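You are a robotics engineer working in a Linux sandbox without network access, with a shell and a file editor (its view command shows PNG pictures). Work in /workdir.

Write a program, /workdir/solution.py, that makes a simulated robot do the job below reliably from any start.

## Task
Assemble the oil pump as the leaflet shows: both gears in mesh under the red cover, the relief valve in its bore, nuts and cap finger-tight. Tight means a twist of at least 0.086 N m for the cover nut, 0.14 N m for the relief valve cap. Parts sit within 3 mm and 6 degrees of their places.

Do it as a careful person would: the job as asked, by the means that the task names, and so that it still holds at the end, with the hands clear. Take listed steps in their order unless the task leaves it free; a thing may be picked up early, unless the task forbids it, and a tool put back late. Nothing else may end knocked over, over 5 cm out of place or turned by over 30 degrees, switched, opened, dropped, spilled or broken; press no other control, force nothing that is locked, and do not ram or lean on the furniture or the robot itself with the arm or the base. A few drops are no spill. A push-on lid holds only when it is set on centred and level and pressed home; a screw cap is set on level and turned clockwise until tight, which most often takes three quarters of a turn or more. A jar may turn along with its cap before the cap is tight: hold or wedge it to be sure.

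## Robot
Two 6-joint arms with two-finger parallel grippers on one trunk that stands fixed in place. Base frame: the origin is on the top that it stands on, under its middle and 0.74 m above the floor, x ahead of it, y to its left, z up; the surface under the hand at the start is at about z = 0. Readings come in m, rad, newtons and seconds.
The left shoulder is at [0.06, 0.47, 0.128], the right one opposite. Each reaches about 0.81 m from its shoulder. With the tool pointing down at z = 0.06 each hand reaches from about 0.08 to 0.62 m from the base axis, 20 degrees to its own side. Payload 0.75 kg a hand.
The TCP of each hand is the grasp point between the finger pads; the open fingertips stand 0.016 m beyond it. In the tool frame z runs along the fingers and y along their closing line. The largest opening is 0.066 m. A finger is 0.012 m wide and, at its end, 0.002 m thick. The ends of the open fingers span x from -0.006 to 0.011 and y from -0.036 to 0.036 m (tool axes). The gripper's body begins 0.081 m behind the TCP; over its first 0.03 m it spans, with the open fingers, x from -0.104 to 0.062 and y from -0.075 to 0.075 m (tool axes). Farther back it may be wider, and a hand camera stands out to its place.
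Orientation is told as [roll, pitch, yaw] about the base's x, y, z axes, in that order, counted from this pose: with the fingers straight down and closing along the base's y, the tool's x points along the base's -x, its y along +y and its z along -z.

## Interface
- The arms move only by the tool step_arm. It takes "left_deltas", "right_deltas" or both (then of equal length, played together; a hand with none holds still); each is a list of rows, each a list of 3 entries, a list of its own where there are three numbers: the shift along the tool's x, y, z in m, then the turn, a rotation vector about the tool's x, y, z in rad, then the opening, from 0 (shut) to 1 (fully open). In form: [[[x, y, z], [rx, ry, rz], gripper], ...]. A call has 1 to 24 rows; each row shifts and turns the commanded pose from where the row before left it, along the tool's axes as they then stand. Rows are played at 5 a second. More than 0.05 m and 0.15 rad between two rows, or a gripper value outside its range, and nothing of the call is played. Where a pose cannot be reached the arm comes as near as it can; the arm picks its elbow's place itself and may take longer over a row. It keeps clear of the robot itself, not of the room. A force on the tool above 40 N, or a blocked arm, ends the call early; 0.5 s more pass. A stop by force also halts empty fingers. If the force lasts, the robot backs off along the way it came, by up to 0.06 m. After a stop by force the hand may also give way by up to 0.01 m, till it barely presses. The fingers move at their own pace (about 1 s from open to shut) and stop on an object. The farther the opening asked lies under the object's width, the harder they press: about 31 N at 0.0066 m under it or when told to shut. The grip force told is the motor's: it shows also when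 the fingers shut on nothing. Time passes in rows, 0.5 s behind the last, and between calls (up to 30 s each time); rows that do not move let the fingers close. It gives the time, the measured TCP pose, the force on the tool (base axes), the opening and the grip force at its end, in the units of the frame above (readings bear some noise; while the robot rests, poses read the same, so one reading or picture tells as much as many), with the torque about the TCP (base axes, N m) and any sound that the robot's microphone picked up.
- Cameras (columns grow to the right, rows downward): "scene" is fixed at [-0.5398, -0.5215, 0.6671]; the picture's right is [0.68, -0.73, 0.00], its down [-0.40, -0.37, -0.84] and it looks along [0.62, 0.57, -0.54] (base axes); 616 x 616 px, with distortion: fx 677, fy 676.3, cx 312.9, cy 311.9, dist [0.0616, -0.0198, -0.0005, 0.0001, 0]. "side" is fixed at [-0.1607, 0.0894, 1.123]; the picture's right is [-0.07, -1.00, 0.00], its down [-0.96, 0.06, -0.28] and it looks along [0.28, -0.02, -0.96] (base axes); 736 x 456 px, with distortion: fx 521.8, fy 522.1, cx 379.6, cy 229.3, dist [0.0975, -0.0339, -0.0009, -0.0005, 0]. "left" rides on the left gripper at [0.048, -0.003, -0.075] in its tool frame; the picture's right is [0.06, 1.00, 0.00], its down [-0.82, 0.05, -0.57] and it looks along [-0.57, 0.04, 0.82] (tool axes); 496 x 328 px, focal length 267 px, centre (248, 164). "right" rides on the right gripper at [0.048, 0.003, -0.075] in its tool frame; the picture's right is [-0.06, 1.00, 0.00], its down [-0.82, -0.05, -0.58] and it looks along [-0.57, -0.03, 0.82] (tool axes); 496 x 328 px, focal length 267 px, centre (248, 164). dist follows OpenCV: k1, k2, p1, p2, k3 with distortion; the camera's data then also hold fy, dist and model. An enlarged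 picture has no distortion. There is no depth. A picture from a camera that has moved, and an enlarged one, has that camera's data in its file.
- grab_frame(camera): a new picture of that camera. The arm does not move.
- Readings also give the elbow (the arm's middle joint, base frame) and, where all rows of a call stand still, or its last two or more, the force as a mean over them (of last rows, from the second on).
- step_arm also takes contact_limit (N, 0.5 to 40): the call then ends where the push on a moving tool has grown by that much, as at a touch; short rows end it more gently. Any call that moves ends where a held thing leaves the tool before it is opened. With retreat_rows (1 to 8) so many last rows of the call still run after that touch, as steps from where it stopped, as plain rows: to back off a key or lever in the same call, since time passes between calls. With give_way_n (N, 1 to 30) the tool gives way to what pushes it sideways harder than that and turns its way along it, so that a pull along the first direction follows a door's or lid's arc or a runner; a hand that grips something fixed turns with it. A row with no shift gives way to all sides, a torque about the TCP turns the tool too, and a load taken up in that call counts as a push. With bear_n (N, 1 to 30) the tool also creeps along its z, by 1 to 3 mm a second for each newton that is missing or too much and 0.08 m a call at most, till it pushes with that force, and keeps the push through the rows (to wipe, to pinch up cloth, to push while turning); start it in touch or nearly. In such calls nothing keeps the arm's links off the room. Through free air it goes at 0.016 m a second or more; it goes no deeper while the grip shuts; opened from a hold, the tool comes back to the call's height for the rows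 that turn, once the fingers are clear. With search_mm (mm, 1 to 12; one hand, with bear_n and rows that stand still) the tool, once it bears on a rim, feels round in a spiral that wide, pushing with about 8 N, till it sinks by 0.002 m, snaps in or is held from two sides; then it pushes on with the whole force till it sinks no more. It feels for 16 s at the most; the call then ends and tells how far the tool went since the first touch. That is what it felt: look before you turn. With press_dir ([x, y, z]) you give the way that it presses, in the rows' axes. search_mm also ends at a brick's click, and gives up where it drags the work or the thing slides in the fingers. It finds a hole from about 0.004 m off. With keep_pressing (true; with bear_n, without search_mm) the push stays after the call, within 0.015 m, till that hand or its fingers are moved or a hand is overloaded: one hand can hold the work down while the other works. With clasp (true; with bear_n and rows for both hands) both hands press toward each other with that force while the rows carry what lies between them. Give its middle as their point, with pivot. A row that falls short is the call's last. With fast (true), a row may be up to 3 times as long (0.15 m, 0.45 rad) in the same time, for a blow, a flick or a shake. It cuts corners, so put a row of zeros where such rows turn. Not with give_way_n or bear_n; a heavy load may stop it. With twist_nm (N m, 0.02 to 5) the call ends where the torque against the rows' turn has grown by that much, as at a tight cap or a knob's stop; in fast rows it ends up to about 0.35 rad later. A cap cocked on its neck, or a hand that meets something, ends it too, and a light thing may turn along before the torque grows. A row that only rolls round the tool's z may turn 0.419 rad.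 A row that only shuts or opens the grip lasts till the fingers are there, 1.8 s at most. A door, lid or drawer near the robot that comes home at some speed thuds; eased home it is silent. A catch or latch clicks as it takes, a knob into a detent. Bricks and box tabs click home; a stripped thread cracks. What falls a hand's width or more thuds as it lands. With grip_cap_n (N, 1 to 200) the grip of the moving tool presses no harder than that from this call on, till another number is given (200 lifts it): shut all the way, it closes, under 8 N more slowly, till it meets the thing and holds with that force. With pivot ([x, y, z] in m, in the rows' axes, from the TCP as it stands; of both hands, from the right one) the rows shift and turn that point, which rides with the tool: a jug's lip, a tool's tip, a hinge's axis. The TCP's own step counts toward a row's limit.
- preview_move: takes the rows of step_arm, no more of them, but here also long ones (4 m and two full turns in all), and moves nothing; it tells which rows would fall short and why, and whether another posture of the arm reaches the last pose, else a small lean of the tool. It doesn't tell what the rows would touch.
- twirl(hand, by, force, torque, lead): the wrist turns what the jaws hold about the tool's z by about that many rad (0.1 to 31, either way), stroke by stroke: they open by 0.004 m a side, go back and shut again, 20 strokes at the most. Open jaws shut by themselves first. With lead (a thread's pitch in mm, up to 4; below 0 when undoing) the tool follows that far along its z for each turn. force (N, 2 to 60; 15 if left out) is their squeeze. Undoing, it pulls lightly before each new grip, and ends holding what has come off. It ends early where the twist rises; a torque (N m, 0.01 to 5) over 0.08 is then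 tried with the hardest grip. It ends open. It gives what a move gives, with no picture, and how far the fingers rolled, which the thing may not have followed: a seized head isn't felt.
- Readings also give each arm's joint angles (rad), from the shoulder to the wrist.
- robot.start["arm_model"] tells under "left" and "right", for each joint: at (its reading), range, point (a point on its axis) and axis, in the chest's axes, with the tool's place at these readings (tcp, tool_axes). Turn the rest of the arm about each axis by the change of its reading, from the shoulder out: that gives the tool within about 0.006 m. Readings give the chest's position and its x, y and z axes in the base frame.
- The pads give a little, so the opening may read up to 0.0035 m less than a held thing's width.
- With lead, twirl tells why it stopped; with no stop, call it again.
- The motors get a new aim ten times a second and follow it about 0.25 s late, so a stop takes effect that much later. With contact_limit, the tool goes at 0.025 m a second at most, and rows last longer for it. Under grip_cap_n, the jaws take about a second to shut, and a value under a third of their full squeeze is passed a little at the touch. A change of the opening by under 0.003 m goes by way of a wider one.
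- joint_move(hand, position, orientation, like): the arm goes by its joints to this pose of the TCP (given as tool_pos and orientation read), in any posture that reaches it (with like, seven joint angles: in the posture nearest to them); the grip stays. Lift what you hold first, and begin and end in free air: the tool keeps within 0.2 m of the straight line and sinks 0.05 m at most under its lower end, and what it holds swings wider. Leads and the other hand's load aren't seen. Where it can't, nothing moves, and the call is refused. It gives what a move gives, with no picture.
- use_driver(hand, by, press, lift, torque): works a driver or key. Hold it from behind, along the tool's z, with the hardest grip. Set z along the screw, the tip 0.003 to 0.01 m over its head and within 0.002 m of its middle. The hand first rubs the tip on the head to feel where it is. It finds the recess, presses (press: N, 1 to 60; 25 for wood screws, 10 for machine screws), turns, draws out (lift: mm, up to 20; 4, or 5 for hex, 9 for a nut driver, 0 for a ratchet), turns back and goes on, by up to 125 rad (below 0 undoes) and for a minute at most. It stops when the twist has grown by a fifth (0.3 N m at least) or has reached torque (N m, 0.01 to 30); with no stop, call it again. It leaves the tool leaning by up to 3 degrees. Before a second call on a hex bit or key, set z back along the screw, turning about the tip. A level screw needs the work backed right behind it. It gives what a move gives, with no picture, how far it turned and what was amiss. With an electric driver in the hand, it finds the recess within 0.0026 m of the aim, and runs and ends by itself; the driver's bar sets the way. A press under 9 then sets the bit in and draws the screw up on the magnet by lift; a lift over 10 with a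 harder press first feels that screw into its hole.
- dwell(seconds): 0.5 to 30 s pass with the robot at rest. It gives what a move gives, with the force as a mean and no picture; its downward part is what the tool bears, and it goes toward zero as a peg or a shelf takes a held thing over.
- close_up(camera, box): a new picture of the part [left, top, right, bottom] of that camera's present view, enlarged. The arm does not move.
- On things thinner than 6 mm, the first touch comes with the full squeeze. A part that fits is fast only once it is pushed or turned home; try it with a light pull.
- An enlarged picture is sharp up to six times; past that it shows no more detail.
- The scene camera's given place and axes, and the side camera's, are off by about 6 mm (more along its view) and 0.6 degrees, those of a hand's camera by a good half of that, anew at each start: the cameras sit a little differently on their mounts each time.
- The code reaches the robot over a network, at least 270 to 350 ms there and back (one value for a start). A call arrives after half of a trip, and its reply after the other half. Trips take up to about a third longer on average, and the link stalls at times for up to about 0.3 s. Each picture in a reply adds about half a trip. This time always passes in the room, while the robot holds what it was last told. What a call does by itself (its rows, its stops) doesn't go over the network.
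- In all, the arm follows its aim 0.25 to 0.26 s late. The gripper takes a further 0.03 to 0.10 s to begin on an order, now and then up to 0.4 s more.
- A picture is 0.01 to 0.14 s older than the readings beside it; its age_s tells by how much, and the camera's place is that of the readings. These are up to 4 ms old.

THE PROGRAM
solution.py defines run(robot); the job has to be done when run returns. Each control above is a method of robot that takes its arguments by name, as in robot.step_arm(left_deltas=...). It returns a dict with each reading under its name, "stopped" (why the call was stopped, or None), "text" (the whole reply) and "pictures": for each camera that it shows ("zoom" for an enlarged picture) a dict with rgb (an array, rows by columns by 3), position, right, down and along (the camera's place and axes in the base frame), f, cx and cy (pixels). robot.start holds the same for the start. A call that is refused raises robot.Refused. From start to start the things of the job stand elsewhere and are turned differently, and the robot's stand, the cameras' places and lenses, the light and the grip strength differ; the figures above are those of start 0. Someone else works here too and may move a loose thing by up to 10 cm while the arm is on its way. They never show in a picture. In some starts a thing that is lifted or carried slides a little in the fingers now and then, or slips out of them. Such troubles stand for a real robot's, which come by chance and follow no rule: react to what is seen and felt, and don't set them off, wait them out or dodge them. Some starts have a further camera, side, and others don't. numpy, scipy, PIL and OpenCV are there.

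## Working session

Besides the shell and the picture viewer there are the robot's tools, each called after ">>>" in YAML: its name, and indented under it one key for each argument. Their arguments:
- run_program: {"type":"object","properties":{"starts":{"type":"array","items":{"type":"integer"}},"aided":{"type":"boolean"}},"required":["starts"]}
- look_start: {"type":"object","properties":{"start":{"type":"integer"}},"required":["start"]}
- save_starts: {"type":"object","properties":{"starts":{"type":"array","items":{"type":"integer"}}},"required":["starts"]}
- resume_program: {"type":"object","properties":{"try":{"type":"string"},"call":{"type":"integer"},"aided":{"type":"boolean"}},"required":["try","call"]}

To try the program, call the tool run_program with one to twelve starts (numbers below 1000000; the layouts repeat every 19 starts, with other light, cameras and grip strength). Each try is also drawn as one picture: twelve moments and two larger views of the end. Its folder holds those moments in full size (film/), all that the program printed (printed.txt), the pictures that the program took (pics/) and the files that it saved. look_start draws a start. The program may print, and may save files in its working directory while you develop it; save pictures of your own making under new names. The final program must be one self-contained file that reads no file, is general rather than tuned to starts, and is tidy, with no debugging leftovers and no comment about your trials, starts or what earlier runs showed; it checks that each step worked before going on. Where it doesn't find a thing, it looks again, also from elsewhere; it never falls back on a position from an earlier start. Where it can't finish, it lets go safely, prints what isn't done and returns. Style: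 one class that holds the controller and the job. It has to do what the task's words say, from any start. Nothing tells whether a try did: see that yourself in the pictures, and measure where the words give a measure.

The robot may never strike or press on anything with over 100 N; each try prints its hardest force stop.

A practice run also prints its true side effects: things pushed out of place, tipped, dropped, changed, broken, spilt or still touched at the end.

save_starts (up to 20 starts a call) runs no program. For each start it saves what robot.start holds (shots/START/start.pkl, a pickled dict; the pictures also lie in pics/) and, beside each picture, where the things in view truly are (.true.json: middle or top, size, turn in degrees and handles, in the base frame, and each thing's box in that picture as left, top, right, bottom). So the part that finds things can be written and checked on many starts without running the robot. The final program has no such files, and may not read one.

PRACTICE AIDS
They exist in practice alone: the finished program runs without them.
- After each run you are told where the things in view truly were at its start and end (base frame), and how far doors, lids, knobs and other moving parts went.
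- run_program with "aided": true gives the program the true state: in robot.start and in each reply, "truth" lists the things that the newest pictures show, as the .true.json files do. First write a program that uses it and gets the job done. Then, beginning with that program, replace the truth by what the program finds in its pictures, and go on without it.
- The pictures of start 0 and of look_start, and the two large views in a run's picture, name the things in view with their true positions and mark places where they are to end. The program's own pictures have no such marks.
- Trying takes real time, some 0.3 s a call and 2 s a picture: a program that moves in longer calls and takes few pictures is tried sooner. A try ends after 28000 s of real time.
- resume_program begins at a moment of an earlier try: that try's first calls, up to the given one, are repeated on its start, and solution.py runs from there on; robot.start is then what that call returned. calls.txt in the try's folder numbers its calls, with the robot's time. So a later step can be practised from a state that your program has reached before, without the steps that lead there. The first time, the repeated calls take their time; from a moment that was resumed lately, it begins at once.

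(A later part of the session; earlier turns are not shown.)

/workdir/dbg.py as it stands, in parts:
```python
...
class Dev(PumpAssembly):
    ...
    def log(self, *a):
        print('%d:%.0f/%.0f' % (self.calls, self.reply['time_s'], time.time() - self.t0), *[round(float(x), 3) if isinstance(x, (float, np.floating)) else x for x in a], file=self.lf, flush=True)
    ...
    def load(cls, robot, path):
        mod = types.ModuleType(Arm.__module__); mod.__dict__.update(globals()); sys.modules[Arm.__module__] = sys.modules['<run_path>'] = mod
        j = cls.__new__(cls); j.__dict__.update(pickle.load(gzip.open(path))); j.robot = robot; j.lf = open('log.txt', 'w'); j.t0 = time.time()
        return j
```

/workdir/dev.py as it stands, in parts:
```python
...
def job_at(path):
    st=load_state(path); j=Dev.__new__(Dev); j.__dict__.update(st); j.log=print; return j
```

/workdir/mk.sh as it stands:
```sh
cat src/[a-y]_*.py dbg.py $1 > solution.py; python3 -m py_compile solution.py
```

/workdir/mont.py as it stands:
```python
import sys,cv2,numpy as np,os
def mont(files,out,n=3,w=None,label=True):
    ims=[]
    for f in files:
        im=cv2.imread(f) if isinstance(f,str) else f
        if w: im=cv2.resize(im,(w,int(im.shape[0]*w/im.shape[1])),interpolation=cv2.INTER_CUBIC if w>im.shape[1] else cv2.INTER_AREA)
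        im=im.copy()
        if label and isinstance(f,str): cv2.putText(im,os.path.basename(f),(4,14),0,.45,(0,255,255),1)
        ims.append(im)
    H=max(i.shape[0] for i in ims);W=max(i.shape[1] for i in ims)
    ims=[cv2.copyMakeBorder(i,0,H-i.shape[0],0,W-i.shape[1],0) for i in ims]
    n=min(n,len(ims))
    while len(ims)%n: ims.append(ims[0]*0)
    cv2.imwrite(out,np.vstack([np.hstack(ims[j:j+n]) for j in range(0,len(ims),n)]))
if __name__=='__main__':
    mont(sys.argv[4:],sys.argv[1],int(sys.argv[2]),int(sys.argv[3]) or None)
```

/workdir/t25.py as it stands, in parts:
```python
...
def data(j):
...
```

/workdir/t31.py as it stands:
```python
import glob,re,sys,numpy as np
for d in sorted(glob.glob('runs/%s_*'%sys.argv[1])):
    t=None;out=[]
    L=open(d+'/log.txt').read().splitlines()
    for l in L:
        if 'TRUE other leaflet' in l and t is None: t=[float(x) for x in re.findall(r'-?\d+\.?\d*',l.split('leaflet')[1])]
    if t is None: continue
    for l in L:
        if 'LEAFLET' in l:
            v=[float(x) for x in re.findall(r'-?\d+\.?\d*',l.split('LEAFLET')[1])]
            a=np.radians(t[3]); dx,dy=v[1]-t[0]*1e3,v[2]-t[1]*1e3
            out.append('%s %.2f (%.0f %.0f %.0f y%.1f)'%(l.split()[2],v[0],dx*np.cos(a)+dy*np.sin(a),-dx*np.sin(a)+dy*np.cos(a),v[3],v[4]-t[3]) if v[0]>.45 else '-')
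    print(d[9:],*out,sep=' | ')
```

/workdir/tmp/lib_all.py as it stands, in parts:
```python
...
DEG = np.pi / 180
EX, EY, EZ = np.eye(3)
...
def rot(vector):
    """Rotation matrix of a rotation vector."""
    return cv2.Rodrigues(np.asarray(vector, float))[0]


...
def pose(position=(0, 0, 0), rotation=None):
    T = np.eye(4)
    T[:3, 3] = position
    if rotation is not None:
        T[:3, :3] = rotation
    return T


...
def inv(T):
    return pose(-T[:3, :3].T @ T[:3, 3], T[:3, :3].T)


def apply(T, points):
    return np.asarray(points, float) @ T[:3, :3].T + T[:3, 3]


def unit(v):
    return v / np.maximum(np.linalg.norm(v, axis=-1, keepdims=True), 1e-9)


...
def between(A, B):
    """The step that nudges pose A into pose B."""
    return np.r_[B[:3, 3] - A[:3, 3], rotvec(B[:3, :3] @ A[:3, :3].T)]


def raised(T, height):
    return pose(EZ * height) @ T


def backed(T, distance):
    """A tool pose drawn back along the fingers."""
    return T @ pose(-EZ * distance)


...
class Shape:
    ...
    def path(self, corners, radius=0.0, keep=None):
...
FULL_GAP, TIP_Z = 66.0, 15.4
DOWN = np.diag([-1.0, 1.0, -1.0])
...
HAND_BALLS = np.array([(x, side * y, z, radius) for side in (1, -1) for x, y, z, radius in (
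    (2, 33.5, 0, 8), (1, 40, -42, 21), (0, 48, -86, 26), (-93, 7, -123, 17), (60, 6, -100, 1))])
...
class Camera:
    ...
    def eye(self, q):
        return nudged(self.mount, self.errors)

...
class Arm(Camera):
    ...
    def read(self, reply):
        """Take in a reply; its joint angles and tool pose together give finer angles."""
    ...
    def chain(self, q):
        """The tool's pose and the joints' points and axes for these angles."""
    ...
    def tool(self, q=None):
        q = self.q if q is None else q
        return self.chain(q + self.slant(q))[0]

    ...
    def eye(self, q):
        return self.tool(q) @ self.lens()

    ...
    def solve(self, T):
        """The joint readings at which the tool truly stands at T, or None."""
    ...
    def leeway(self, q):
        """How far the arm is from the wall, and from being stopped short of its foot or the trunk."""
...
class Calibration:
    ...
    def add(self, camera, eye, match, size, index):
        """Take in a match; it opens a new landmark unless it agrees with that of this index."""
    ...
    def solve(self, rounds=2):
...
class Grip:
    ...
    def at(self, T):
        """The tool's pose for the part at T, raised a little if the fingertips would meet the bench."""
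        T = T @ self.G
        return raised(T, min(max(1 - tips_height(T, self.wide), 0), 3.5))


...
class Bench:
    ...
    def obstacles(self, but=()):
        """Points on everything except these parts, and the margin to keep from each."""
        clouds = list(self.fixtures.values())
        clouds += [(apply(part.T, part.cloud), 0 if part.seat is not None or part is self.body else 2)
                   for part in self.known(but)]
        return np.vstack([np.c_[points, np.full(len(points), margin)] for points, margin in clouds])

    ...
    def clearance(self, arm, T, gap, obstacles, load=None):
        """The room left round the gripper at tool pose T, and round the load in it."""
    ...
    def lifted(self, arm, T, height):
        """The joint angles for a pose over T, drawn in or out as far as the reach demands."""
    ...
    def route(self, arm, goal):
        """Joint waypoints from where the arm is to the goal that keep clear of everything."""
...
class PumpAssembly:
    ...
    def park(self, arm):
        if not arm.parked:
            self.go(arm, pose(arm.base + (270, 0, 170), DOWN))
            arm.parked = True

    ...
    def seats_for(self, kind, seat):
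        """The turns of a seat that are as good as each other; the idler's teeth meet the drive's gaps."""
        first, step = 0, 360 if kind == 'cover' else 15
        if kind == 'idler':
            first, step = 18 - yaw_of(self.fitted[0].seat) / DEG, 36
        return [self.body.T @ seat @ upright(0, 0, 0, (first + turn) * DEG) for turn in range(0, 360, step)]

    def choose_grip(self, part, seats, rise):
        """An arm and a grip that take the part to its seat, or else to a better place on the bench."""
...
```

```bash
cd /workdir; awk '/SHORT drive/{p=1} p' runs/031_start74/log.txt | head -36 | cut -c1-150; echo; awk '/DONE drive/{p=1} p' runs/031_start77/log.txt | grep -v -E "^[0-9:/]+ (left|right) " | head -50 | cut -c1-150
```

```text
117:279/572 SHORT drive 0.094
121:284/576     TRUE drive [ 110. -143.   12.] -129.0 0
121:284/577 #43 lost_body share 0.538 1106 T [ 124.41 -152.27   -0.08] yaw -24.2 tilt 0.2 lm 9
121:284/577 SEARCH body
123:284/582 #44 found_body share 0.779 1073 T [ 124.37 -152.47   -0.02] yaw 155.8 tilt 0.0 lm 11
123:284/582 found by right [0.41 0.78 0.93 2.52]
123:284/582 SETBACK the body was not where it had been
124:284/587 #45 look_body share 0.78 998 T [ 124.3  -152.36   -0.05] yaw 155.9 tilt 0.0 lm 11
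125:284/589 on body [-1.53  0.03  1.17 -2.82 -1.15 19.89] 0.209
125:284/589 #46 onbody_drive share 0.209 657 T [ 141.65 -160.18   13.02] yaw 70.7 tilt 3.0 lm None
126:296/594 travel right 4 [ 138.64 -157.    100.85] [-0.19 -0.42  0.98 -0.03  0.07 -0.06]
127:296/596 #47 look_body share 0.822 1038 T [ 124.9  -152.72    0.08] yaw 155.9 tilt 0.0 lm 11
128:296/599 on body [-2.18  1.42 -1.07 -1.34 -3.34  5.08] 0.238
128:296/599 #48 onbody_drive share 0.238 361 T [ 142.28 -162.05   10.91] yaw 55.9 tilt 3.6 lm None
129:300/602 travel right 4 [ 141.04 -156.87  100.98] [-0.07  0.47 -0.45 -0.02 -0.16 -0.3 ]
130:300/604 #49 look_body share 0.795 673 T [ 124.9  -152.99    0.15] yaw 155.8 tilt 0.0 lm 11
131:300/607 on body [-1.33  1.75 -1.38 -4.1  -0.44 24.68] 0.233
131:300/607 #50 onbody_drive share 0.233 378 T [ 141.35 -162.31   10.67] yaw 75.5 tilt 4.1 lm None
131:300/607 SETBACK the drive is not on its seat
131:300/612 PLAN drive right 0.0 lean 0.0 direct True
132:306/615 travel right 4 [ 139.23 -157.65  141.95] [-0.8   0.6   0.25  0.02  0.23  0.12]
133:306/618 #51 lost_drive share 0.598 393 T [ 101.61 -138.66   11.41] yaw 86.1 tilt 15.3 lm None
133:306/618 SEARCH drive
148:369/781 travel right 4 [ 277.96 -158.72  230.  ] [ 0.5   0.67 -0.52 -0.08 -0.11  0.1 ]
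149:369/783 #52 look_body share 0.8 1377 T [ 124.39 -153.78   -0.38] yaw 155.6 tilt 0.0 lm 11
150:369/784 #53 look_nut share 0.889 416 T [ 197.53 -411.62   -0.14] yaw 32.2 tilt 0.0 lm 3
151:369/785 #54 look_nut share 0.752 428 T [ 231.74 -243.07   -0.21] yaw -2.2 tilt 0.0 lm 4
172:459/958 travel right 4 [ 217.73 -244.73  230.  ] [-0.85 -0.12  1.64 -0.1  -0.04  0.11]
173:459/960 #55 look_body share 0.786 1381 T [ 125.01 -154.43    0.27] yaw 155.7 tilt 0.0 lm 11
174:459/962 #56 look_nut share 0.928 375 T [ 232.52 -243.01   -0.2 ] yaw -1.9 tilt 0.0 lm 4
184:459/1032 #57 look_cap share 0.829 498 T [ 211.15 -308.61   -0.07] yaw 33.0 tilt 0.0 lm 7
189:516/1060 travel right 4 [ 330. -470.  170.] [-0.72  0.2  -0.12  0.02 -0.22 -0.12]
191:524/1064 travel left 4 [107.75 199.18 230.  ] [-0.35 -0.55 -0.36  0.04 -0.07  0.16]
192:524/1065 #58 look_idler share 0.772 580 T [158.34 281.35   0.07] yaw 15.3 tilt 0.0 lm 6
208:577/1155 travel left 4 [330. 470. 170.] [ 1.35 -0.21  2.9   0.01 -0.57 -0.28]
209:582/1158 travel right 4 [ 333.95 -446.03  230.  ] [-0.72  0.07  0.02  0.07 -0.    0.27]

122:258/503 STATE DONE drive cpu 67.255
122:258/506 PLAN idler left 0.0 lean 0.0 direct False
124:269/513 travel right 4 [ 330. -470.  170.] [ 0.19 -0.59  3.34  0.27 -0.68 -0.19]
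125:273/516 travel left 4 [327.51 268.21 110.42] [ 0.54 -0.69 -1.29  0.    0.07 -0.06]
126:273/518 #49 look_idler share 0.809 560 T [322.76 268.98   0.06] yaw 2.0 tilt 0.0 lm 7
127:276/520 settle 1 [-0.18  0.02 -0.33  0.08  0.15 -0.07]
128:276/521     TRUE idler [402. 238.  -8.] 77.0 90
128:276/523 #50 lost_idler share 0.021 425 T [335.67 256.66   4.76] yaw 12.7 tilt 6.7 lm 7
128:276/523 SEARCH idler
145:318/616 travel left 4 [333.95 446.03 230.  ] [-0.7  -0.38  0.02 -0.17  0.2  -0.03]
147:318/625 #51 found_idler share 0.753 632 T [372.8  245.4   20.15] yaw 77.5 tilt 90.5 lm None
147:318/625 found by left [0.33 0.75 0.48 1.89]
147:318/625 SETBACK the idler was not where it had been
147:318/630 PLAN idler left 68.0 lean 48.0 direct False
147:318/638 SETBACK the left arm has no clear way
147:318/642 PLAN idler left 68.0 lean 48.0 direct False
147:318/659 SETBACK the left arm has no clear way
147:318/661 PLAN idler left 68.0 lean 48.0 direct False
147:318/670 SETBACK the left arm has no clear way
147:318/674 PLAN idler left 68.0 lean 48.0 direct False
147:318/682 SETBACK the left arm has no clear way
147:318/688 PLAN idler left 68.0 lean 48.0 direct False
147:318/704 SETBACK the left arm has no clear way
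147:318/709 PLAN idler left 68.0 lean 48.0 direct False
147:318/722 SETBACK the left arm has no clear way
147:318/724 PLAN idler left 68.0 lean 48.0 direct False
147:318/734 SETBACK the left arm has no clear way
147:318/739 PLAN idler left 68.0 lean 48.0 direct False
147:318/750 SETBACK the left arm has no clear way
147:318/754 PLAN idler left 68.0 lean 48.0 direct False
147:318/769 SETBACK the left arm has no clear way
147:318/771 PLAN idler left 68.0 lean 48.0 direct False
147:318/778 SETBACK the left arm has no clear way
147:318/781 PLAN idler left 68.0 lean 48.0 direct False
147:318/790 SETBACK the left arm has no clear way
147:318/795 PLAN idler left 68.0 lean 48.0 direct False
147:318/804 SETBACK the left arm has no clear way
147:318/809 PLAN idler left 68.0 lean 48.0 direct False
147:318/818 SETBACK the left arm has no clear way
148:353/838 travel left 4 [330. 470. 170.] [ 0.16 -0.86 -0.08  0.02 -0.17 -0.05]
148:353/838 STATE end cpu 216.778
```

```bash
cd /workdir && awk '/DONE drive/{p=1} p' runs/031_start78/log.txt | grep -v -E "^[0-9:/]+ (left|right) " | head -70 | cut -c1-170
```

```text
90:253/575 STATE DONE drive cpu 121.32
90:253/578 PLAN idler left 0.0 lean 0.0 direct True
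92:265/587 travel right 4 [ 330. -470.  170.] [-0.44  1.42 -1.31  0.33  0.16  0.31]
93:269/591 travel left 4 [179.12 280.48 110.4 ] [ 0.3  -0.23 -0.19 -0.01  0.15  0.12]
94:269/592     TRUE idler [124. 291. -15.] 176.0 134
94:269/593 #35 lost_idler share 0.17 547 T [171.82 268.38  -6.7 ] yaw -4.5 tilt 3.9 lm 7
94:269/593 SEARCH idler
98:269/615 #36 found_idler share 0.812 650 T [134.26 284.72   4.44] yaw -120.5 tilt 45.7 lm None
98:269/615 found by side [0.28 0.81 0.99 2.37]
98:269/615 SETBACK the idler was not where it had been
98:269/617 PLAN idler left 27.5 lean 15.0 direct True
100:288/627 travel left 4 [ 69.55 306.43  88.13] [ 0.94  1.12  0.36  0.17  0.   -0.07]
101:288/628 #37 look_idler share 0.833 432 T [137.02 283.41   4.59] yaw -119.5 tilt 45.9 lm None
102:292/630 settle 1 [ 0.98  0.32 -0.31 -0.41 -0.23 -0.28]
103:292/631 #38 look_idler share 0.863 453 T [136.83 283.35   4.41] yaw -119.7 tilt 45.6 lm None
104:294/633 SETBACK the left arm fell short
107:300/642 PLAN idler left 27.5 lean 15.0 direct True
107:300/642 ANCHOR left [-0.38 -1.74 -3.03 -0.94  3.32 -0.98]
109:304/646 travel left 4 [ 72.02 304.29  88.24] [-0.66 -1.16  1.12 -0.21  0.11  0.07]
110:304/647 #39 look_idler share 0.852 439 T [136.95 283.59   4.57] yaw -119.9 tilt 45.9 lm None
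111:307/649 settle 1 [ 0.93  0.11 -0.05 -0.36 -0.11  0.12]
112:307/651 #40 look_idler share 0.821 453 T [136.51 283.37   4.49] yaw -120.0 tilt 45.8 lm None
113:309/652 SETBACK the left arm fell short
116:315/662 PLAN idler left 27.5 lean 15.0 direct True
116:315/662 ANCHOR left [ 1.43 -1.85 -0.42 -0.77  0.5   2.82]
118:319/664 travel left 4 [ 71.78 304.88  88.22] [ 0.2  -1.32  1.23 -0.28 -0.12 -0.18]
119:319/666 #41 look_idler share 0.88 435 T [136.55 283.75   4.58] yaw -120.1 tilt 46.0 lm None
120:322/668 settle 1 [-0.5  -0.27  0.97  0.03 -0.24 -0.25]
121:322/670 #42 look_idler share 0.823 453 T [136.52 283.59   4.48] yaw -119.7 tilt 45.7 lm None
122:324/672 SETBACK the left arm fell short
125:330/681 PLAN idler left 27.5 lean 15.0 direct True
125:330/681 ANCHOR left [ 1.55 -1.91 -0.37 -1.78  1.2  -0.67]
127:334/685 travel left 4 [ 71.75 304.83  88.26] [ 0.   -0.83  1.08 -0.25  0.23  0.  ]
128:334/686 #43 look_idler share 0.861 432 T [136.61 283.64   4.59] yaw -120.0 tilt 46.0 lm None
129:337/688 settle 1 [-0.21 -0.72  0.5  -0.2   0.08 -0.11]
130:337/691 #44 look_idler share 0.838 452 T [136.74 283.43   4.47] yaw -119.9 tilt 45.8 lm None
131:340/692 SETBACK the left arm fell short
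134:345/700 PLAN idler left 27.5 lean 15.0 direct True
134:345/700 ANCHOR left [-0.07 -1.48 -0.38 -1.39  0.2   1.97]
136:349/703 travel left 4 [ 71.86 304.64  88.16] [-0.55 -0.89  0.69 -0.43 -0.07  0.2 ]
137:349/704 #45 look_idler share 0.833 437 T [137.05 284.16   4.46] yaw -119.9 tilt 45.7 lm None
138:353/706 settle 1 [-0.09 -0.23  0.67 -0.09 -0.16 -0.2 ]
139:353/708 #46 look_idler share 0.816 451 T [136.85 283.43   4.51] yaw -119.8 tilt 45.8 lm None
140:355/710 SETBACK the left arm fell short
143:360/721 PLAN idler left 27.5 lean 15.0 direct True
143:360/721 ANCHOR left [ 1.81 -1.06 -0.4  -1.63  0.94  2.37]
145:365/724 travel left 4 [ 71.92 304.73  88.14] [-0.1  -0.4   1.12 -0.23 -0.35  0.25]
146:365/725 #47 look_idler share 0.833 438 T [136.45 283.81   4.6 ] yaw -120.0 tilt 46.0 lm None
147:368/727 settle 1 [-0.17 -0.66 -0.01 -0.12 -0.16  0.15]
148:368/729 #48 look_idler share 0.821 453 T [136.58 283.2    4.44] yaw -120.1 tilt 45.7 lm None
149:370/730 SETBACK the left arm fell short
152:376/738 PLAN idler left 27.5 lean 15.0 direct True
152:376/738 ANCHOR left [ 1.46  2.71 -2.43 -1.12  2.06  3.14]
154:380/741 travel left 4 [ 71.99 304.73  88.29] [-0.26 -0.17  0.2  -0.25 -0.03 -0.1 ]
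155:380/743 #49 look_idler share 0.847 443 T [136.96 283.95   4.57] yaw -119.8 tilt 46.0 lm None
156:383/745 settle 1 [-0.09 -0.97  0.43 -0.39  0.    0.3 ]
157:383/746 #50 look_idler share 0.837 453 T [136.83 283.4    4.5 ] yaw -119.8 tilt 45.8 lm None
158:386/748 SETBACK the left arm fell short
161:391/760 PLAN idler left 27.5 lean 15.0 direct True
161:391/760 ANCHOR left [ 0.38  0.36 -0.56 -0.58 -0.09  1.94]
163:396/764 travel left 4 [ 71.88 304.64  88.11] [-0.5  -0.16  0.6  -0.4  -0.23  0.1 ]
164:396/766 #51 look_idler share 0.826 443 T [136.56 283.91   4.59] yaw -120.1 tilt 46.0 lm None
165:399/768 settle 1 [ 0.47 -0.62  0.88 -0.29  0.01  0.08]
166:399/769 #52 look_idler share 0.845 452 T [136.93 283.46   4.51] yaw -120.0 tilt 45.8 lm None
167:401/770 SETBACK the left arm fell short
170:407/778 PLAN idler left 27.5 lean 15.0 direct True
170:407/778 ANCHOR left [ 2.24 -0.03 -1.09 -0.66  2.01  2.47]
172:411/781 travel left 4 [ 72.05 304.91  88.13] [ 0.22 -0.48  1.34 -0.55 -0.21 -0.16]
173:411/782 #53 look_idler share 0.828 437 T [136.82 284.11   4.61] yaw -120.0 tilt 46.1 lm None
174:414/784 settle 1 [ 0.88  0.15  0.82 -0.33 -0.04  0.04]
```

```bash
cd /workdir && grep -n -E "body" runs/031_start74/log.txt | head -14 | cut -c1-140; sed -n '/^104 /p' runs/031_start78/calls.txt | cut -c1-600; cat t33.py; python3 t33.py runs/031_start78 290 296
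```

```text
1:1:0/2     TRUE body [ 125.68 -150.49    0.  ] 156.0 0
39:24:8/313 #11 found_body share 0.601 1467 T [ 123.69 -149.72    0.07] yaw -24.1 tilt 0.0 lm 9
52:39:119/374 #17 look_body share 0.635 1269 T [ 128.54 -150.07   -0.01] yaw -24.0 tilt 0.0 lm 9
57:45:133/393 #21 lost_body share 0.557 1390 T [ 128.41 -153.9     0.54] yaw -23.7 tilt 0.3 lm 9
129:107:264/553 #40 look_body share 0.695 328 T [ 124.48 -151.66    0.05] yaw -24.1 tilt 0.0 lm 9
134:110:267/560 #42 look_body share 0.721 305 T [ 124.13 -152.05    0.08] yaw -24.1 tilt 0.0 lm 9
144:121:284/577 #43 lost_body share 0.538 1106 T [ 124.41 -152.27   -0.08] yaw -24.2 tilt 0.2 lm 9
145:121:284/577 SEARCH body
146:123:284/582 #44 found_body share 0.779 1073 T [ 124.37 -152.47   -0.02] yaw 155.8 tilt 0.0 lm 11
148:123:284/582 SETBACK the body was not where it had been
149:124:284/587 #45 look_body share 0.78 998 T [ 124.3  -152.36   -0.05] yaw 155.9 tilt 0.0 lm 11
150:125:284/589 on body [-1.53  0.03  1.17 -2.82 -1.15 19.89] 0.209
151:125:284/589 #46 onbody_drive share 0.209 657 T [ 141.65 -160.18   13.02] yaw 70.7 tilt 3.0 lm None
153:127:296/596 #47 look_body share 0.822 1038 T [ 124.9  -152.72    0.08] yaw 155.9 tilt 0.0 lm 11
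104 293.9 s step_arm
import pickle,sys,numpy as np
np.set_printoptions(precision=1,suppress=True,linewidth=200,sign=' ',floatmode='fixed')
mv=pickle.load(open('runs/%s/moves.pkl'%sys.argv[1],'rb'))
f=lambda v:' '.join('%6.1f'%x for x in v[[0,1,2,4]]*1e3)
for n,t,q0,goal,q,c,way,moving,g,held in mv:
    if float(sys.argv[2])<t<float(sys.argv[3]): print('%5.0f'%t,'want',f(goal-q0),'| got',f(q-q0),'| cmd-q',f(c-q),'| g %.1f %.1f'%(g[1],g[2]))Traceback (most recent call last):
  File "/workdir/t33.py", line 3, in <module>
    mv=pickle.load(open('runs/%s/moves.pkl'%sys.argv[1],'rb'))
                   ~~~~^^^^^^^^^^^^^^^^^^^^^^^^^^^^^^^^^^^^^^
FileNotFoundError: [Errno 2] No such file or directory: 'runs/runs/031_start78/moves.pkl'
```

```bash
cd /workdir && cat > t42.py <<'EOF'
from dev import *
d='runs/031_start78'
j=job_at(sorted(glob.glob(d+'/state_*'),key=lambda f:int(f.split('_')[-1].split('.')[0]))[-1]); arm=j.arms[0]
for n,t,q0,goal,q,c,way,moving,g,held in pickle.load(open(d+'/moves.pkl','rb')):
    if 287<t<296 or 308<t<310:
        print(t,'q0',q0,'goal',goal,'short',(goal-q)*1e3)
        print('   leeway goal',arm.leeway(goal),'at',arm.leeway(q),'tool',arm.chain(q)[0][:3,3],'goal',arm.chain(goal)[0][:3,3])
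        T,p,a=arm.chain(q); print(apply(T,HAND_BALLS[:,:3]).round().tolist(), p.round().tolist()) if abs(goal-q).max()>.03 else 0
EOF
python3 t42.py; python3 mont.py tmp/m.png 3 600 runs/031_start74/v011_found_body.jpg runs/031_start74/v017_look_body.jpg runs/031_start77/v051_found_idler.jpg; ls runs/031_start78/film | head -20; sed -n 30,42p runs/031_start74/log.txt | cut -c1-140
```

```text
288.4 q0 [ 1.02 -0.36  2.34  0.01  1.13  0.08] goal [ 2.31 -0.34  2.62 -0.63  1.31  0.96] short [-0.91 -6.29  3.08  1.42  2.6  -5.71]
   leeway goal 15.549407008112269 at 16.996111308245133 tool [ 62.12 302.55  83.42] goal [ 63.07 303.65  83.8 ]
291.6 q0 [ 2.31 -0.33  2.62 -0.63  1.31  0.96] goal [ 2.19 -0.26  2.7  -0.73  1.13  1.02] short [ 4.19 -2.73  7.66 -9.36 -2.97 10.33]
   leeway goal 18.29198105016713 at 19.658832910361767 tool [ 84.5  297.84  51.82] goal [ 85.47 298.22  51.49]
293.9 q0 [ 2.18 -0.25  2.69 -0.72  1.14  1.01] goal [ 2.12 -0.21  2.73 -0.78  1.05  1.03] short [-42.67  26.28  22.85 -44.5  -51.77   8.88]
   leeway goal 6.1894532659920145 at 14.542220378010846 tool [ 88.31 296.63  46.7 ] goal [ 96.89 295.56  38.33]
[[114.0, 298.0, 68.0], [93.0, 303.0, 104.0], [71.0, 308.0, 143.0], [7.0, 222.0, 155.0], [36.0, 370.0, 121.0], [63.0, 299.0, 25.0], [31.0, 304.0, 53.0], [-3.0, 309.0, 82.0], [-4.0, 222.0, 146.0], [26.0, 370.0, 113.0]] [[60.0, 470.0, 80.0], [60.0, 470.0, 128.0], [67.0, 480.0, 434.0], [-3.0, 376.0, 277.0], [-38.0, 325.0, 199.0], [28.0, 310.0, 119.0]]
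309.0 q0 [ 2.19 -0.26  2.7  -0.72  1.13  1.01] goal [ 2.12 -0.21  2.73 -0.79  1.05  1.03] short [-57.17  34.71  25.09 -53.89 -66.55  18.27]
   leeway goal 5.679114834520345 at 16.06668827218138 tool [ 86.28 298.25  48.81] goal [ 96.62 295.92  38.34]
[[112.0, 300.0, 70.0], [91.0, 305.0, 106.0], [69.0, 310.0, 145.0], [4.0, 224.0, 156.0], [34.0, 372.0, 123.0], [61.0, 301.0, 27.0], [29.0, 306.0, 55.0], [-5.0, 312.0, 84.0], [-7.0, 224.0, 147.0], [25.0, 372.0, 115.0]] [[60.0, 470.0, 80.0], [60.0, 470.0, 128.0], [69.0, 483.0, 433.0], [-3.0, 379.0, 279.0], [-40.0, 327.0, 201.0], [26.0, 312.0, 121.0]]
00_0s.png
01_28s.png
02_49s.png
03_72s.png
04_100s.png
05_136s.png
06_163s.png
07_236s.png
08_287s.png
09_356s.png
10_418s.png
11_494s.png
12:8/43 found by side [0.61 0.95 0.89 3.06]
14:8/109 #7 found_drive share 0.775 748 T [126.77 156.46  31.79] yaw -96.0 tilt 112.1 lm None
14:8/109 found by side [0.36 0.78 0.87 2.35]
15:8/148 #8 found_idler share 0.8 640 T [154.58 283.56   0.01] yaw 15.2 tilt 0.0 lm 6
15:8/148 found by side [0.31 0.8  0.97 2.4 ]
16:8/185 #9 found_cap share 0.873 488 T [ 209.73 -305.42   -0.04] yaw 32.6 tilt 0.0 lm 7
16:8/185 found by side [0.45 0.87 0.93 2.71]
21:8/231 #10 found_plunger share 0.84 351 T [200.74 -18.28  -0.02] yaw 0.2 tilt 0.0 lm 8
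21:8/231 found by side [0.43 0.84 0.71 2.42]
24:8/313 #11 found_body share 0.601 1467 T [ 123.69 -149.72    0.07] yaw -24.1 tilt 0.0 lm 9
24:8/313 found by side [0.34 0.6  0.61 1.88]
26:89/334 travel left 4 [277.96 158.72 230.  ] [ 1.14 -0.56  0.22 -0.14 -0.01 -0.23]
27:89/336 #12 look_cover share 0.855 690 T [ 50.23 212.19   0.02] yaw -116.1 tilt 0.0 lm 0
```

View /workdir/tmp/m.png

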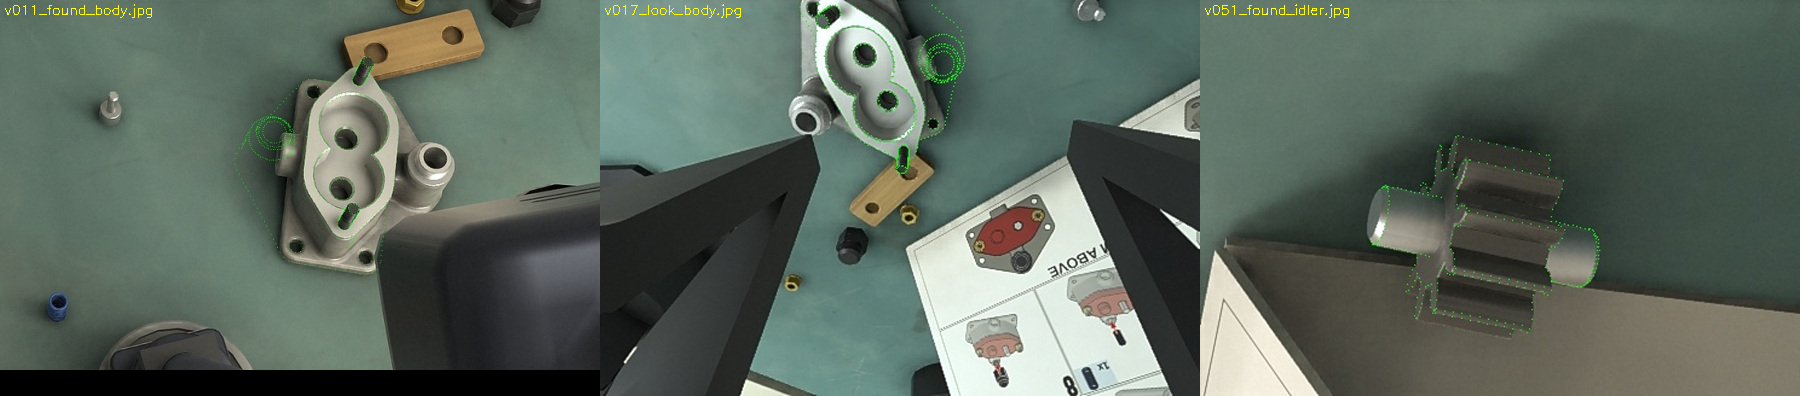

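```bash
cd /workdir && cat > t42.py <<'EOF'
from dev import *
np.set_printoptions(precision=3,suppress=True,linewidth=170)
d='runs/031_start78'
j=job_at(sorted(glob.glob(d+'/state_*'),key=lambda f:int(f.split('_')[-1].split('.')[0]))[-1]); arms={a.name:a for a in j.arms}
print(j.arms[0].limits.T)
def feat(arm,q):
    T,p,a=arm.chain(q); c=apply(T,(60,0,-100)); sh=apply(inv(T),p[1])
    return np.r_[q[2:],np.linalg.norm(c-p[1]),np.linalg.norm((c-p[1])[:2]),c[2],sh]
for n,t,q0,goal,q,c,way,moving,g,held in pickle.load(open(d+'/moves.pkl','rb')):
    if abs(goal-q).max()>.04: print(feat(arms[n],q))
F=[]
for f in glob.glob('runs/0[23]*/moves.pkl'):
    for m in pickle.load(open(f,'rb')):
        if m[4][2]>2.3: F.append(np.r_[feat(arms[m[0]],m[4]),abs(m[3]-m[4]).max()])  if '031_start78' not in f else 0
F=np.array(F); print(len(F)); print(F[np.argsort(-F[:,0])[:6]]); print(F[np.argsort(F[:,4])[:8]])
EOF
python3 t42.py; cat > t43.py <<'EOF'
from dev import *
d='runs/031_start77'
j=job_at(d+'/state_148.pkl.gz' if os.path.exists(d+'/state_148.pkl.gz') else sorted(glob.glob(d+'/state_*'),key=lambda f:int(f.split('_')[-1].split('.')[0]))[-1]); arm=j.arms[0]
part=j.steps[1][0]; B=j.bench; print(len(B.letdowns)); B.letdowns=[]
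a,g=j.choose_grip(part,j.seats_for('idler',j.steps[1][1]),49)
T=g.at(part.T); print(T); ob=B.obstacles([part])
clear = TIP_Z - apply(inv(g.G), part.cloud)[:, 2].min()
for b in (0,35,clear+35):
    X=backed(T,b); q=a.solve(X); print(b,X[:3,3],q,B.clearance(a,X,g.wide,ob),B.clearance(a,X,66,B.obstacles()))
q=B.lifted(a,X,10); print(q,a.tool(q)[:3,3],B.clearance(a,a.tool(q),66,B.obstacles()),a.leeway(q),[B.lifted(a,a.tool(q),h) for h in (35,75,120,190)])
P=B.fixtures['leaflet'][0]; print(P[[0,1,40,41,-42,-2,-1]])
print(B.route(a,q))
EOF
python3 t43.py; grep -h found_body runs/0[23]*/log.txt | awk '{print $5}' | sort -n | head -12 | tr '\n' ' ';  grep -h found_cover runs/0[23]*/log.txt | awk '{print $5}' | sort -n | head -12 | tr '\n' ' '
```

```text
[[-3.05 -1.82  0.03 -3.05 -1.83 -3.05]
 [ 3.05  1.22  3.11  3.05  2.2   3.05]]
[   2.7    -0.74    1.1     1.02  104.63  104.05  116.98  160.66   28.25 -104.21]
[   2.7    -0.73    1.12    1.01  102.69  102.29  118.99  159.05   27.01 -102.15]
[   2.71   -0.74    1.12    1.02  101.54  101.1   118.54  157.85   26.91 -103.43]
[   2.71   -0.73    1.12    1.02  101.05  100.58  118.2   157.32   27.01 -103.3 ]
[   2.71   -0.73    1.11    1.01  102.17  101.75  118.66  158.56   26.8  -102.77]
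[   2.71   -0.73    1.12    1.02  101.54  101.11  118.62  157.81   27.18 -102.62]
[   2.71   -0.73    1.12    1.01  101.32  100.86  118.3   157.92   25.84 -103.04]
[   2.71   -0.73    1.12    1.02  101.6   101.2   119.    157.9    27.12 -101.54]
[   2.7    -0.73    1.12    1.02  102.21  101.81  118.92  158.48   27.32 -101.36]
[   2.71   -0.73    1.12    1.01  101.    100.59  118.89  157.61   25.78 -103.01]
[   2.71   -0.73    1.12    1.02  101.17  100.71  118.37  157.42   27.14 -102.59]
[   2.71   -0.73    1.12    1.02  101.91  101.48  118.59  158.03   27.81 -101.77]
[   2.71   -0.73    1.12    1.02  102.41  101.98  118.56  158.64   27.44 -102.29]
3542
[[   2.84   -1.3     0.7     1.81  144.24  135.71   79.13  125.59   81.68 -199.16    0.01]
 [   2.83   -1.29    0.7     1.79  144.18  136.2    80.69  127.3    81.7  -197.9     0.02]
 [   2.83   -1.31    0.7     1.82  146.68  138.27   79.03  126.8    83.65 -200.28    0.02]
 [   2.83   -1.28    0.7     1.77  144.28  135.58   78.65  128.33   81.5  -197.5     0.03]
 [   2.81   -1.52    0.64    1.99  168.38  154.29   60.56  129.89   89.16 -224.58    0.  ]
 [   2.8    -1.3     0.69    1.78  153.51  145.97   80.47  135.51   86.11 -202.22    0.01]]
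[[   2.7     0.05    0.94   -0.14   92.06   90.78  143.31  150.16   12.06  -85.81    0.01]
 [   2.74    0.04    0.8    -0.14   93.26   92.94  120.21  151.82   13.34 -109.45    0.  ]
 [   2.72    0.04    0.87   -0.14   93.69   93.51  133.84  152.63   13.63  -96.48    0.01]
 [   2.72    0.05    0.87   -0.13   94.1    93.98  132.91  153.28   11.88  -96.37    0.01]
 [   2.69    0.04    0.94   -0.12   94.25   92.73  144.88  152.18   11.49  -84.05    0.01]
 [   2.69   -0.04    0.95    0.13   94.26   92.7   145.08  151.8   -13.13  -83.11    0.01]
 [   2.71   -0.04    0.9     0.13   94.42   94.06  136.25  153.05  -13.16  -90.9     0.02]
 [   2.74    0.04    0.8    -0.13   94.58   94.3   120.8   153.19   13.55 -108.77    0.01]]
14
PLAN idler left 68.0 lean 48.00000000000003 direct False
[[ -0.68   0.21  -0.7  424.82]
 [  0.34   0.94  -0.05 236.68]
 [  0.65  -0.27  -0.71  29.49]
 [  0.     0.     0.     1.  ]]
0 [424.82 236.68  29.49] [0.44 0.88 1.02 0.31 1.89 0.08] 0.06884996174332514 0.06884996174332514
35 [449.42 238.45  54.32] [0.42 0.96 0.79 0.33 2.05 0.12] 7.384411605326193 6.9349978927429845
46.784637615869194 [457.7  239.05  62.68] [0.42 0.99 0.69 0.34 2.11 0.14] 11.042192427117712 9.781582640684746
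[0.42 0.99 0.67 0.34 2.13 0.15] [457.71 239.05  72.7 ] 5.913863459244567 156.77740651618768 [array([0.41, 0.84, 0.83, 0.34, 2.12, 0.14]), array([0.4 , 0.7 , 0.96, 0.33, 2.13, 0.13]), None, None]
[[ 354.37  217.53    3.58]
 [ 354.37  217.53    3.58]
 [ 492.82  203.14  268.48]
 [ 545.45  198.84    3.44]
 [ 313.49 -200.48    2.25]
 [ 451.94 -214.86  267.14]
 [ 504.58 -219.16    2.1 ]]
None
0.601 0.626 0.706 0.771 0.775 0.776 0.779 0.783 0.785 0.785 0.788 0.788 0.698 0.784 0.787 0.788 0.791 0.792 0.8 0.807 0.811 0.813 0.814 0.815 
```

```bash
cd /workdir && cat >> t43.py <<'EOF'
ob=B.obstacles()
def room(q):
    T=a.tool(q); return round(T[2,3]-TIP_Z),round(a.leeway(q)),round(B.clearance(a,T,66,ob)),round(B.clearance(a,T,66,ob[ob[:,3]<10]))
for h in (35,75):
    u=B.lifted(a,a.tool(q),h); print(h,a.tool(u)[:3,3],[room(x)[2:] for x in np.linspace(q,u,8)]); print([room(x)[2:] for x in np.linspace(u,a.q,14)])
# alternatives
for k in range(6):
    B.letdowns+=[(a,g.at(part.T))]*20
    a,g=j.choose_grip(part,j.seats_for('idler',j.steps[1][1]),49); T=g.at(part.T)
    clear = TIP_Z - apply(inv(g.G), part.cloud)[:, 2].min(); q=B.lifted(a,backed(T,clear+35),10)
    print(T[:3,3],T[:3,2],T[:3,0],B.route(a,q) is not None)
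EOF
python3 t43.py | tail -16
```

```text
35 [440.41 249.1  107.73] [(6, 40), (3, 40), (-1, 40), (-3, 40), (-5, 40), (-11, 40), (-13, 40), (-17, 40)]
[(-17, 40), (-18, 40), (-6, 40), (8, 40), (21, 40), (36, 40), (40, 40), (40, 40), (40, 40), (40, 40), (40, 40), (40, 40), (40, 40), (40, 40)]
75 [418.79 261.65 147.73] [(6, 40), (-2, 40), (-7, 40), (-14, 40), (-22, 40), (-27, 40), (-25, 40), (-26, 40)]
[(-26, 40), (-13, 40), (1, 40), (13, 40), (29, 40), (40, 40), (40, 40), (40, 40), (40, 40), (40, 40), (40, 40), (40, 40), (40, 40), (40, 40)]
PLAN idler left 68.0 lean 48.00000000000003 direct False
[424.82 236.68  29.49] [-0.7  -0.05 -0.71] [-0.68  0.34  0.65] False
PLAN idler left 68.0 lean 48.00000000000003 direct False
[424.82 236.68  29.49] [-0.7  -0.05 -0.71] [-0.68  0.34  0.65] False
PLAN idler left 68.0 lean 48.00000000000003 direct False
[424.82 236.68  29.49] [-0.7  -0.05 -0.71] [-0.68  0.34  0.65] False
PLAN idler left 68.0 lean 48.00000000000003 direct False
[424.82 236.68  29.49] [-0.7  -0.05 -0.71] [-0.68  0.34  0.65] False
PLAN idler left 68.0 lean 48.00000000000003 direct False
[424.82 236.68  29.49] [-0.7  -0.05 -0.71] [-0.68  0.34  0.65] False
PLAN idler left 68.0 lean 48.00000000000003 direct False
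[424.82 236.68  29.49] [-0.7  -0.05 -0.71] [-0.68  0.34  0.65] False
```

```bash
cd /workdir && cat t29.py; python3 t31.py 031; python3 - <<'EOF'
import glob,re
# things moved by someone: from where to where
for d in sorted(glob.glob('/workdir/runs/0[123]*')):
    try: L=open(d+'/log.txt').read().split('\n')
    except: continue
    if d.split('/')[-1][:3] in('028',): continue
    last={};held=set()
    for l in L:
        p=l.split()
        if len(p)>2 and p[2].startswith('held_'): held.add(p[2][5:])
        if len(p)>2 and p[1]=='gap': held.add(cur)
        if len(p)>2 and p[1]=='PLAN': cur=p[2]
        if len(p)>2 and p[1]=='DRAG': cur='body'
        if len(p)>2 and p[1]=='TRUE' and p[2] not in('other','nut'):
            v=[float(x) for x in re.findall(r'-?\d+\.?\d*',l[l.index('['):])]
            if p[2] in last and p[2] not in held and abs(v[0]-last[p[2]][0])+abs(v[1]-last[p[2]][1])>15: print(d.split('/')[-1],p[2],last[p[2]],v)
            last[p[2]]=v
EOF
```

```text
# planner test for fallen parts
import sys; sys.path.insert(0,'/workdir')
from t12 import *
rng=np.random.default_rng(int(sys.argv[1]))
for n in range(int(sys.argv[2])):
    s=int(rng.integers(19)); j=layout(s); kind,tilt=[('spring',90),('plunger',90),('nut',105),('nut',180),('cap',90),('cap',180),('idler',90),('idler',44),('drive',90),('drive',112)][n%10]
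    for part,seat,engage in j.steps:
        if part.kind==kind: break
        part.seat=seat; part.T=j.body.T@seat; j.fitted.append(part)
    ob=j.bench.obstacles([part]); tree=cKDTree(ob[ob[:,2]<60,:2]); c=part.T[:2,3]
    while True:
        T=upright(*(c+rng.normal(0,50,2)))@part.resting(tilt,rng.uniform(0,7))
        if tree.query(apply(T,part.cloud)[:,:2])[0].min()>5 and apart(T,j.body.T)>65 and 0<T[0,3]<320 and np.hypot(*T[:2,3])>50 and min(np.linalg.norm(T[:2,3]-a.base[:2]) for a in j.arms)>100: break
    part.T=T; o='%d %s %d %s: '%(s,kind,tilt,T[:2,3].round()); t0=time.time()
    try:
        for k in range(6):
            seats=j.seats_for(kind,seat); a,g=j.choose_grip(part,seats,engage+27); a.held=part; a.hold=inv(g.at(part.T))@part.T; a.width=g.width
            o+=a.name[0].upper()+'/%d'%round(180-tilt_of(g.G)/DEG)
            if j.bench.cheapest(part,[a],[Grip(inv(a.hold),a.width)],None,seats if g.G[2,2]<-.9 else [],engage+20)[3] is not None: o+=' in'; break
            T=j.bench.resting_place(a); a.held=None
            if T is None: o+=' NOROOM'; break
            t=round(tilt_of(T)/DEG); o+='>%d '%t
            part.T=upright(*T[:2,3],0,1) if t<42 else T
        else: o+=' LOOP'
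    except Setback as e: o+=' FAIL'
    print(o,'%.0fs'%(time.time()-t0),flush=True)
start67 | side 0.82 (11 -7 20 y-0.1) | side 0.99 (1 18 5 y-0.6)
start68 | side 0.78 (12 0 14 y-0.3) | side 0.98 (-6 20 1 y-0.7)
start69 | side 0.76 (3 -8 11 y0.3) | - | scene 0.80 (5 -9 4 y0.6)
start70 | side 0.89 (5 1 11 y-0.1) | side 0.88 (2 -2 9 y-0.4)
start71 | side 0.82 (-0 0 8 y0.7) | side 1.00 (-4 15 1 y0.4)
start72 | side 0.85 (-3 3 10 y-0.4) | side 0.85 (9 -8 11 y-1.4)
start73 | side 0.88 (2 -1 8 y-0.3) | side 0.80 (-7 6 1 y-1.5)
start74 | side 0.88 (-0 6 13 y0.2) | side 0.87 (0 -2 7 y0.3)
start75 | side 0.80 (5 -6 8 y-0.9) | side 0.97 (-7 9 4 y0.9)
start76 | side 0.86 (-4 -1 10 y-0.3) | side 0.96 (8 15 2 y-0.7)
start77 | side 0.88 (7 -4 8 y-0.5) | side 0.97 (-3 13 3 y0.4)
start78 | side 0.88 (-5 2 7 y-0.2) | side 0.91 (-5 -2 4 y0.3)Traceback (most recent call last):
  File "<stdin>", line 11, in <module>
NameError: name 'cur' is not defined. Did you mean: 'chr'?
```

```bash
cd /workdir && python3 - <<'EOF'
import glob,re
cur=None
for d in sorted(glob.glob('/workdir/runs/0[123]*')):
    try: L=open(d+'/log.txt').read().split('\n')
    except: continue
    last={};held=set()
    for l in L:
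        p=l.split()
        if len(p)>2 and p[2].startswith('held_'): held.add(p[2][5:])
        if len(p)>2 and p[1]=='gap': held.add(cur)
        if len(p)>2 and p[1]=='PLAN': cur=p[2]
        if len(p)>2 and p[1]=='DRAG': cur='body'
        if len(p)>2 and p[1]=='TRUE' and p[2] not in('other','nut'):
            v=[float(x) for x in re.findall(r'-?\d+\.?\d*',l[l.index('['):])]
            if p[2] in last and p[2] not in held and abs(v[0]-last[p[2]][0])+abs(v[1]-last[p[2]][1])>15: print(d.split('/')[-1],p[0],p[2],last[p[2]],v)
            last[p[2]]=v
EOF
```

```text
018_start0 48:102/152 drive [22.0, 153.0, 0.0, -53.0, 0.0] [28.0, 92.0, -14.0, -17.0, 45.0]
023_start3 79:165/154 idler [236.0, 399.0, 0.0, 71.0, 0.0] [272.0, 342.0, -8.0, 35.0, 90.0]
024_start8 82:155/289 idler [161.0, -123.0, 0.0, -94.0, 0.0] [86.0, -112.0, 0.0, -84.0, 90.0]
026_start0 87:183/319 idler [85.0, 231.0, 0.0, 46.0, 0.0] [131.0, 287.0, -15.0, 61.0, 46.0]
026_start17 227:447/593 spring [81.0, 51.0, 0.0, -156.0, 0.0] [48.0, -4.0, -2.0, -22.0, 90.0]
027_start23 116:258/430 idler [297.0, 398.0, 0.0, -116.0, 0.0] [245.0, 429.0, -7.0, -139.0, 90.0]
027_start26 51:125/252 drive [103.0, -30.0, 0.0, -17.0, 0.0] [43.0, -103.0, 0.0, -4.0, 90.0]
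027_start28 66:173/408 drive [250.0, 159.0, 0.0, -86.0, 0.0] [287.0, 159.0, -6.0, 113.0, 90.0]
028_start19 48:112/242 drive [22.0, 153.0, 0.0, -53.0, 0.0] [63.0, 74.0, -8.0, 94.0, 90.0]
028_start24 88:195/353 idler [5.0, 238.0, -3.0, 112.0, 6.0] [9.0, 254.0, 0.0, 125.0, 0.0]
028_start36 94:221/385 spring [81.0, 51.0, 0.0, -156.0, 0.0] [49.0, 63.0, -2.0, -101.0, 90.0]
028_start38 51:130/289 drive [22.0, 153.0, 0.0, -53.0, 0.0] [42.0, 257.0, 0.0, -77.0, 90.0]
028_start46 91:229/574 idler [161.0, -125.0, 22.0, -94.0, 1.0] [149.0, 0.0, 59.0, -66.0, 0.0]
028_start47 128:272/537 idler [140.0, 105.0, 0.0, -156.0, 0.0] [71.0, 109.0, -8.0, 87.0, 90.0]
030_start60 56:134/299 drive [85.0, -16.0, 0.0, 67.0, 0.0] [61.0, -101.0, -8.0, -178.0, 90.0]
030_start61 66:165/374 body [150.4, -277.61, 0.0, -172.0, 0.0] [146.2, -307.5, 0.0, 179.0, 0.0]
030_start62 53:137/326 drive [188.0, 178.0, 0.0, -6.0, 0.0] [148.0, 193.0, -19.0, -88.0, 110.0]
031_start73 53:128/334 drive [28.0, -130.0, 0.0, -3.0, 0.0] [12.0, -113.0, -20.0, 46.0, 111.0]
031_start77 128:276/521 idler [328.0, 267.0, 0.0, 109.0, 0.0] [402.0, 238.0, -8.0, 77.0, 90.0]
031_start78 94:269/592 idler [182.0, 279.0, 0.0, -37.0, 0.0] [124.0, 291.0, -15.0, 176.0, 134.0]
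```

```bash
cd /workdir && grep -l preview_move exp*.py t*.py; f=$(grep -l preview_move exp*.py | sort -V | tail -1); cat $f; grep -l -i "balls\|selfcol\|limits.pkl" t*.py; ls -d runs/0[012]* | sed 's/runs.//; s/_start.*//' | uniq -c | tr '\n' ' '; ls runs/02[0-5]*/*.pkl | grep -v -E "moves|wall"
```

```text
exp1.py
exp10.py
exp3.py
import re
def run(robot):
    j=Dev(robot)
    for a in j.arms: j.park(a)
    rng=np.random.default_rng(int(abs(robot.start['pictures']['side']['position'][0])*1e4)); data=[]
    while len(data)<420:
        a=j.arms[rng.integers(2)]; kind=len(data)%2
        R=rot(unit(np.r_[rng.normal(size=2),0])*rng.uniform(0,50)*DEG*(rng.random()<0.7))@rot(EZ*rng.uniform(0,6.28))@DOWN
        if kind:
            b=-np.sign(a.base[1])*rng.uniform(0,110)*DEG; z=rng.uniform(12,110)
            p0,p1=a.base+rot(EZ*b)@(260,0,z),a.base+rot(EZ*b)@(90,0,z)
        else:
            b=np.sign(a.base[1])*rng.uniform(-40,110)*DEG; z=rng.uniform(3.5,12)**2
            p0,p1=rot(EZ*b)@(210,0,z),rot(EZ*b)@(10,0,z)
        A,B=pose(p0,R),pose(p1,R); qa,qb=a.solve(A),a.solve(pose(p0*.4+p1*.6,R))
        if qa is None or qb is None or abs(qa[5]-qb[5])>2 or max(abs(qa[5]),abs(qb[5]))>2.8: continue
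        rows=[]; at=a.chain(a.command)[0]
        for T in (raised(a.chain((a.q*2+qa)/3)[0],40),raised(a.chain((a.q+2*qa)/3)[0],60),A,B):
            st=between(np.eye(4),inv(at)@T); at=T; rows.append([(st[:3]/1000).tolist(),st[3:].tolist(),0.4])
        t=robot.preview_move(**{a.name+'_deltas':rows})['text']
        data.append((a.name,kind,A,B,t))
    pickle.dump(data,open('self.pkl','wb'))
      1 002       1 003       2 004       2 005       1 006       1 007       1 008       1 009       3 010       1 011       1 012       1 013       1 014      12 016       1 017       2 018       4 019       1 020       1 021       2 022       2 023      12 024      12 025      12 026      12 027      12 028      12 029 runs/022_start0/self.pkl
runs/022_start3/self.pkl
runs/025_start0/parked.pkl
runs/025_start1/parked.pkl
runs/025_start10/parked.pkl
runs/025_start11/parked.pkl
runs/025_start14/parked.pkl
runs/025_start16/parked.pkl
runs/025_start2/parked.pkl
runs/025_start2003/parked.pkl
runs/025_start3/parked.pkl
runs/025_start333333/parked.pkl
runs/025_start5/parked.pkl
runs/025_start8/parked.pkl
```

```bash
cd /workdir && python3 - <<'EOF'
import pickle
D=pickle.load(open('runs/022_start0/self.pkl','rb'))
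for d in D[:4]: print(d[4])
EOF
cat > exp12.py <<'EOF'
def run(robot):
    j=Dev(robot)
    for a in j.arms: j.park(a); a.walled=False
    rng=np.random.default_rng(int(abs(robot.start['pictures']['scene']['position'][0])*1e4)); data=[]
    def probe(a,qa,qb):
        rows=[]; at=a.chain(a.command)[0]; A,B=a.chain(qa)[0],a.chain(qb)[0]
        for T in (raised(a.chain((a.q*2+qa)/3)[0],40),raised(a.chain((a.q+2*qa)/3)[0],60),A,B):
            st=between(np.eye(4),inv(at)@T); at=T; rows.append([(st[:3]/1000).tolist(),st[3:].tolist(),0.4])
        data.append((a.name,qa,qb,robot.preview_move(**{a.name+'_deltas':rows})['text']))
    probe(j.arms[0],np.array([2.31,-0.34,2.62,-0.63,1.31,0.96]),np.array([2.12,-0.21,2.73,-0.78,1.05,1.03])); print(data[0][3])
    while len(data)<500:
        a=j.arms[rng.integers(2)]
        R=rot(unit(np.r_[rng.normal(size=2),0])*rng.uniform(10,66)*DEG)@rot(EZ*rng.uniform(0,6.28))@DOWN
        b=-np.sign(a.base[1])*rng.uniform(0,110)*DEG; z=rng.uniform(10,70)
        A=pose(a.base+rot(EZ*b)@(300,0,z),R); qa=a.solve(A)
        if qa is None or a.leeway(qa)<20: continue
        qb=qa
        for r in range(295,100,-5):
            q=a.solve(pose(a.base+rot(EZ*b)@(r,0,z),R))
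            if q is None or a.leeway(q)<0 or np.abs(q-qb).max()>.3: break
            qb=q
        if r>280 or max(abs(qa[5]),abs(qb[5]))>2.8: continue
        probe(a,qa,qb)
    pickle.dump(data,open('self.pkl','wb'))
EOF
sh mk.sh exp12.py
```

```text
left hand would fall short: row 4 (row 4: the arm would meet the robot's body; short by 0.125 m and 0.0 rad; no clear posture reaches the last pose from here)
left hand would fall short: row 4 (row 4: the arm would meet the robot's body; short by 0.105 m and 0.0 rad; no clear posture reaches the last pose from here)
left hand would fall short: row 4 (row 4: the arm would meet the robot's body; short by 0.099 m and 0.0 rad; no clear posture reaches the last pose from here)
right hand would fall short: row 4 (row 4: the arm would meet the robot's body; short by 0.082 m and 0.0 rad; no clear posture reaches the last pose from here)
```

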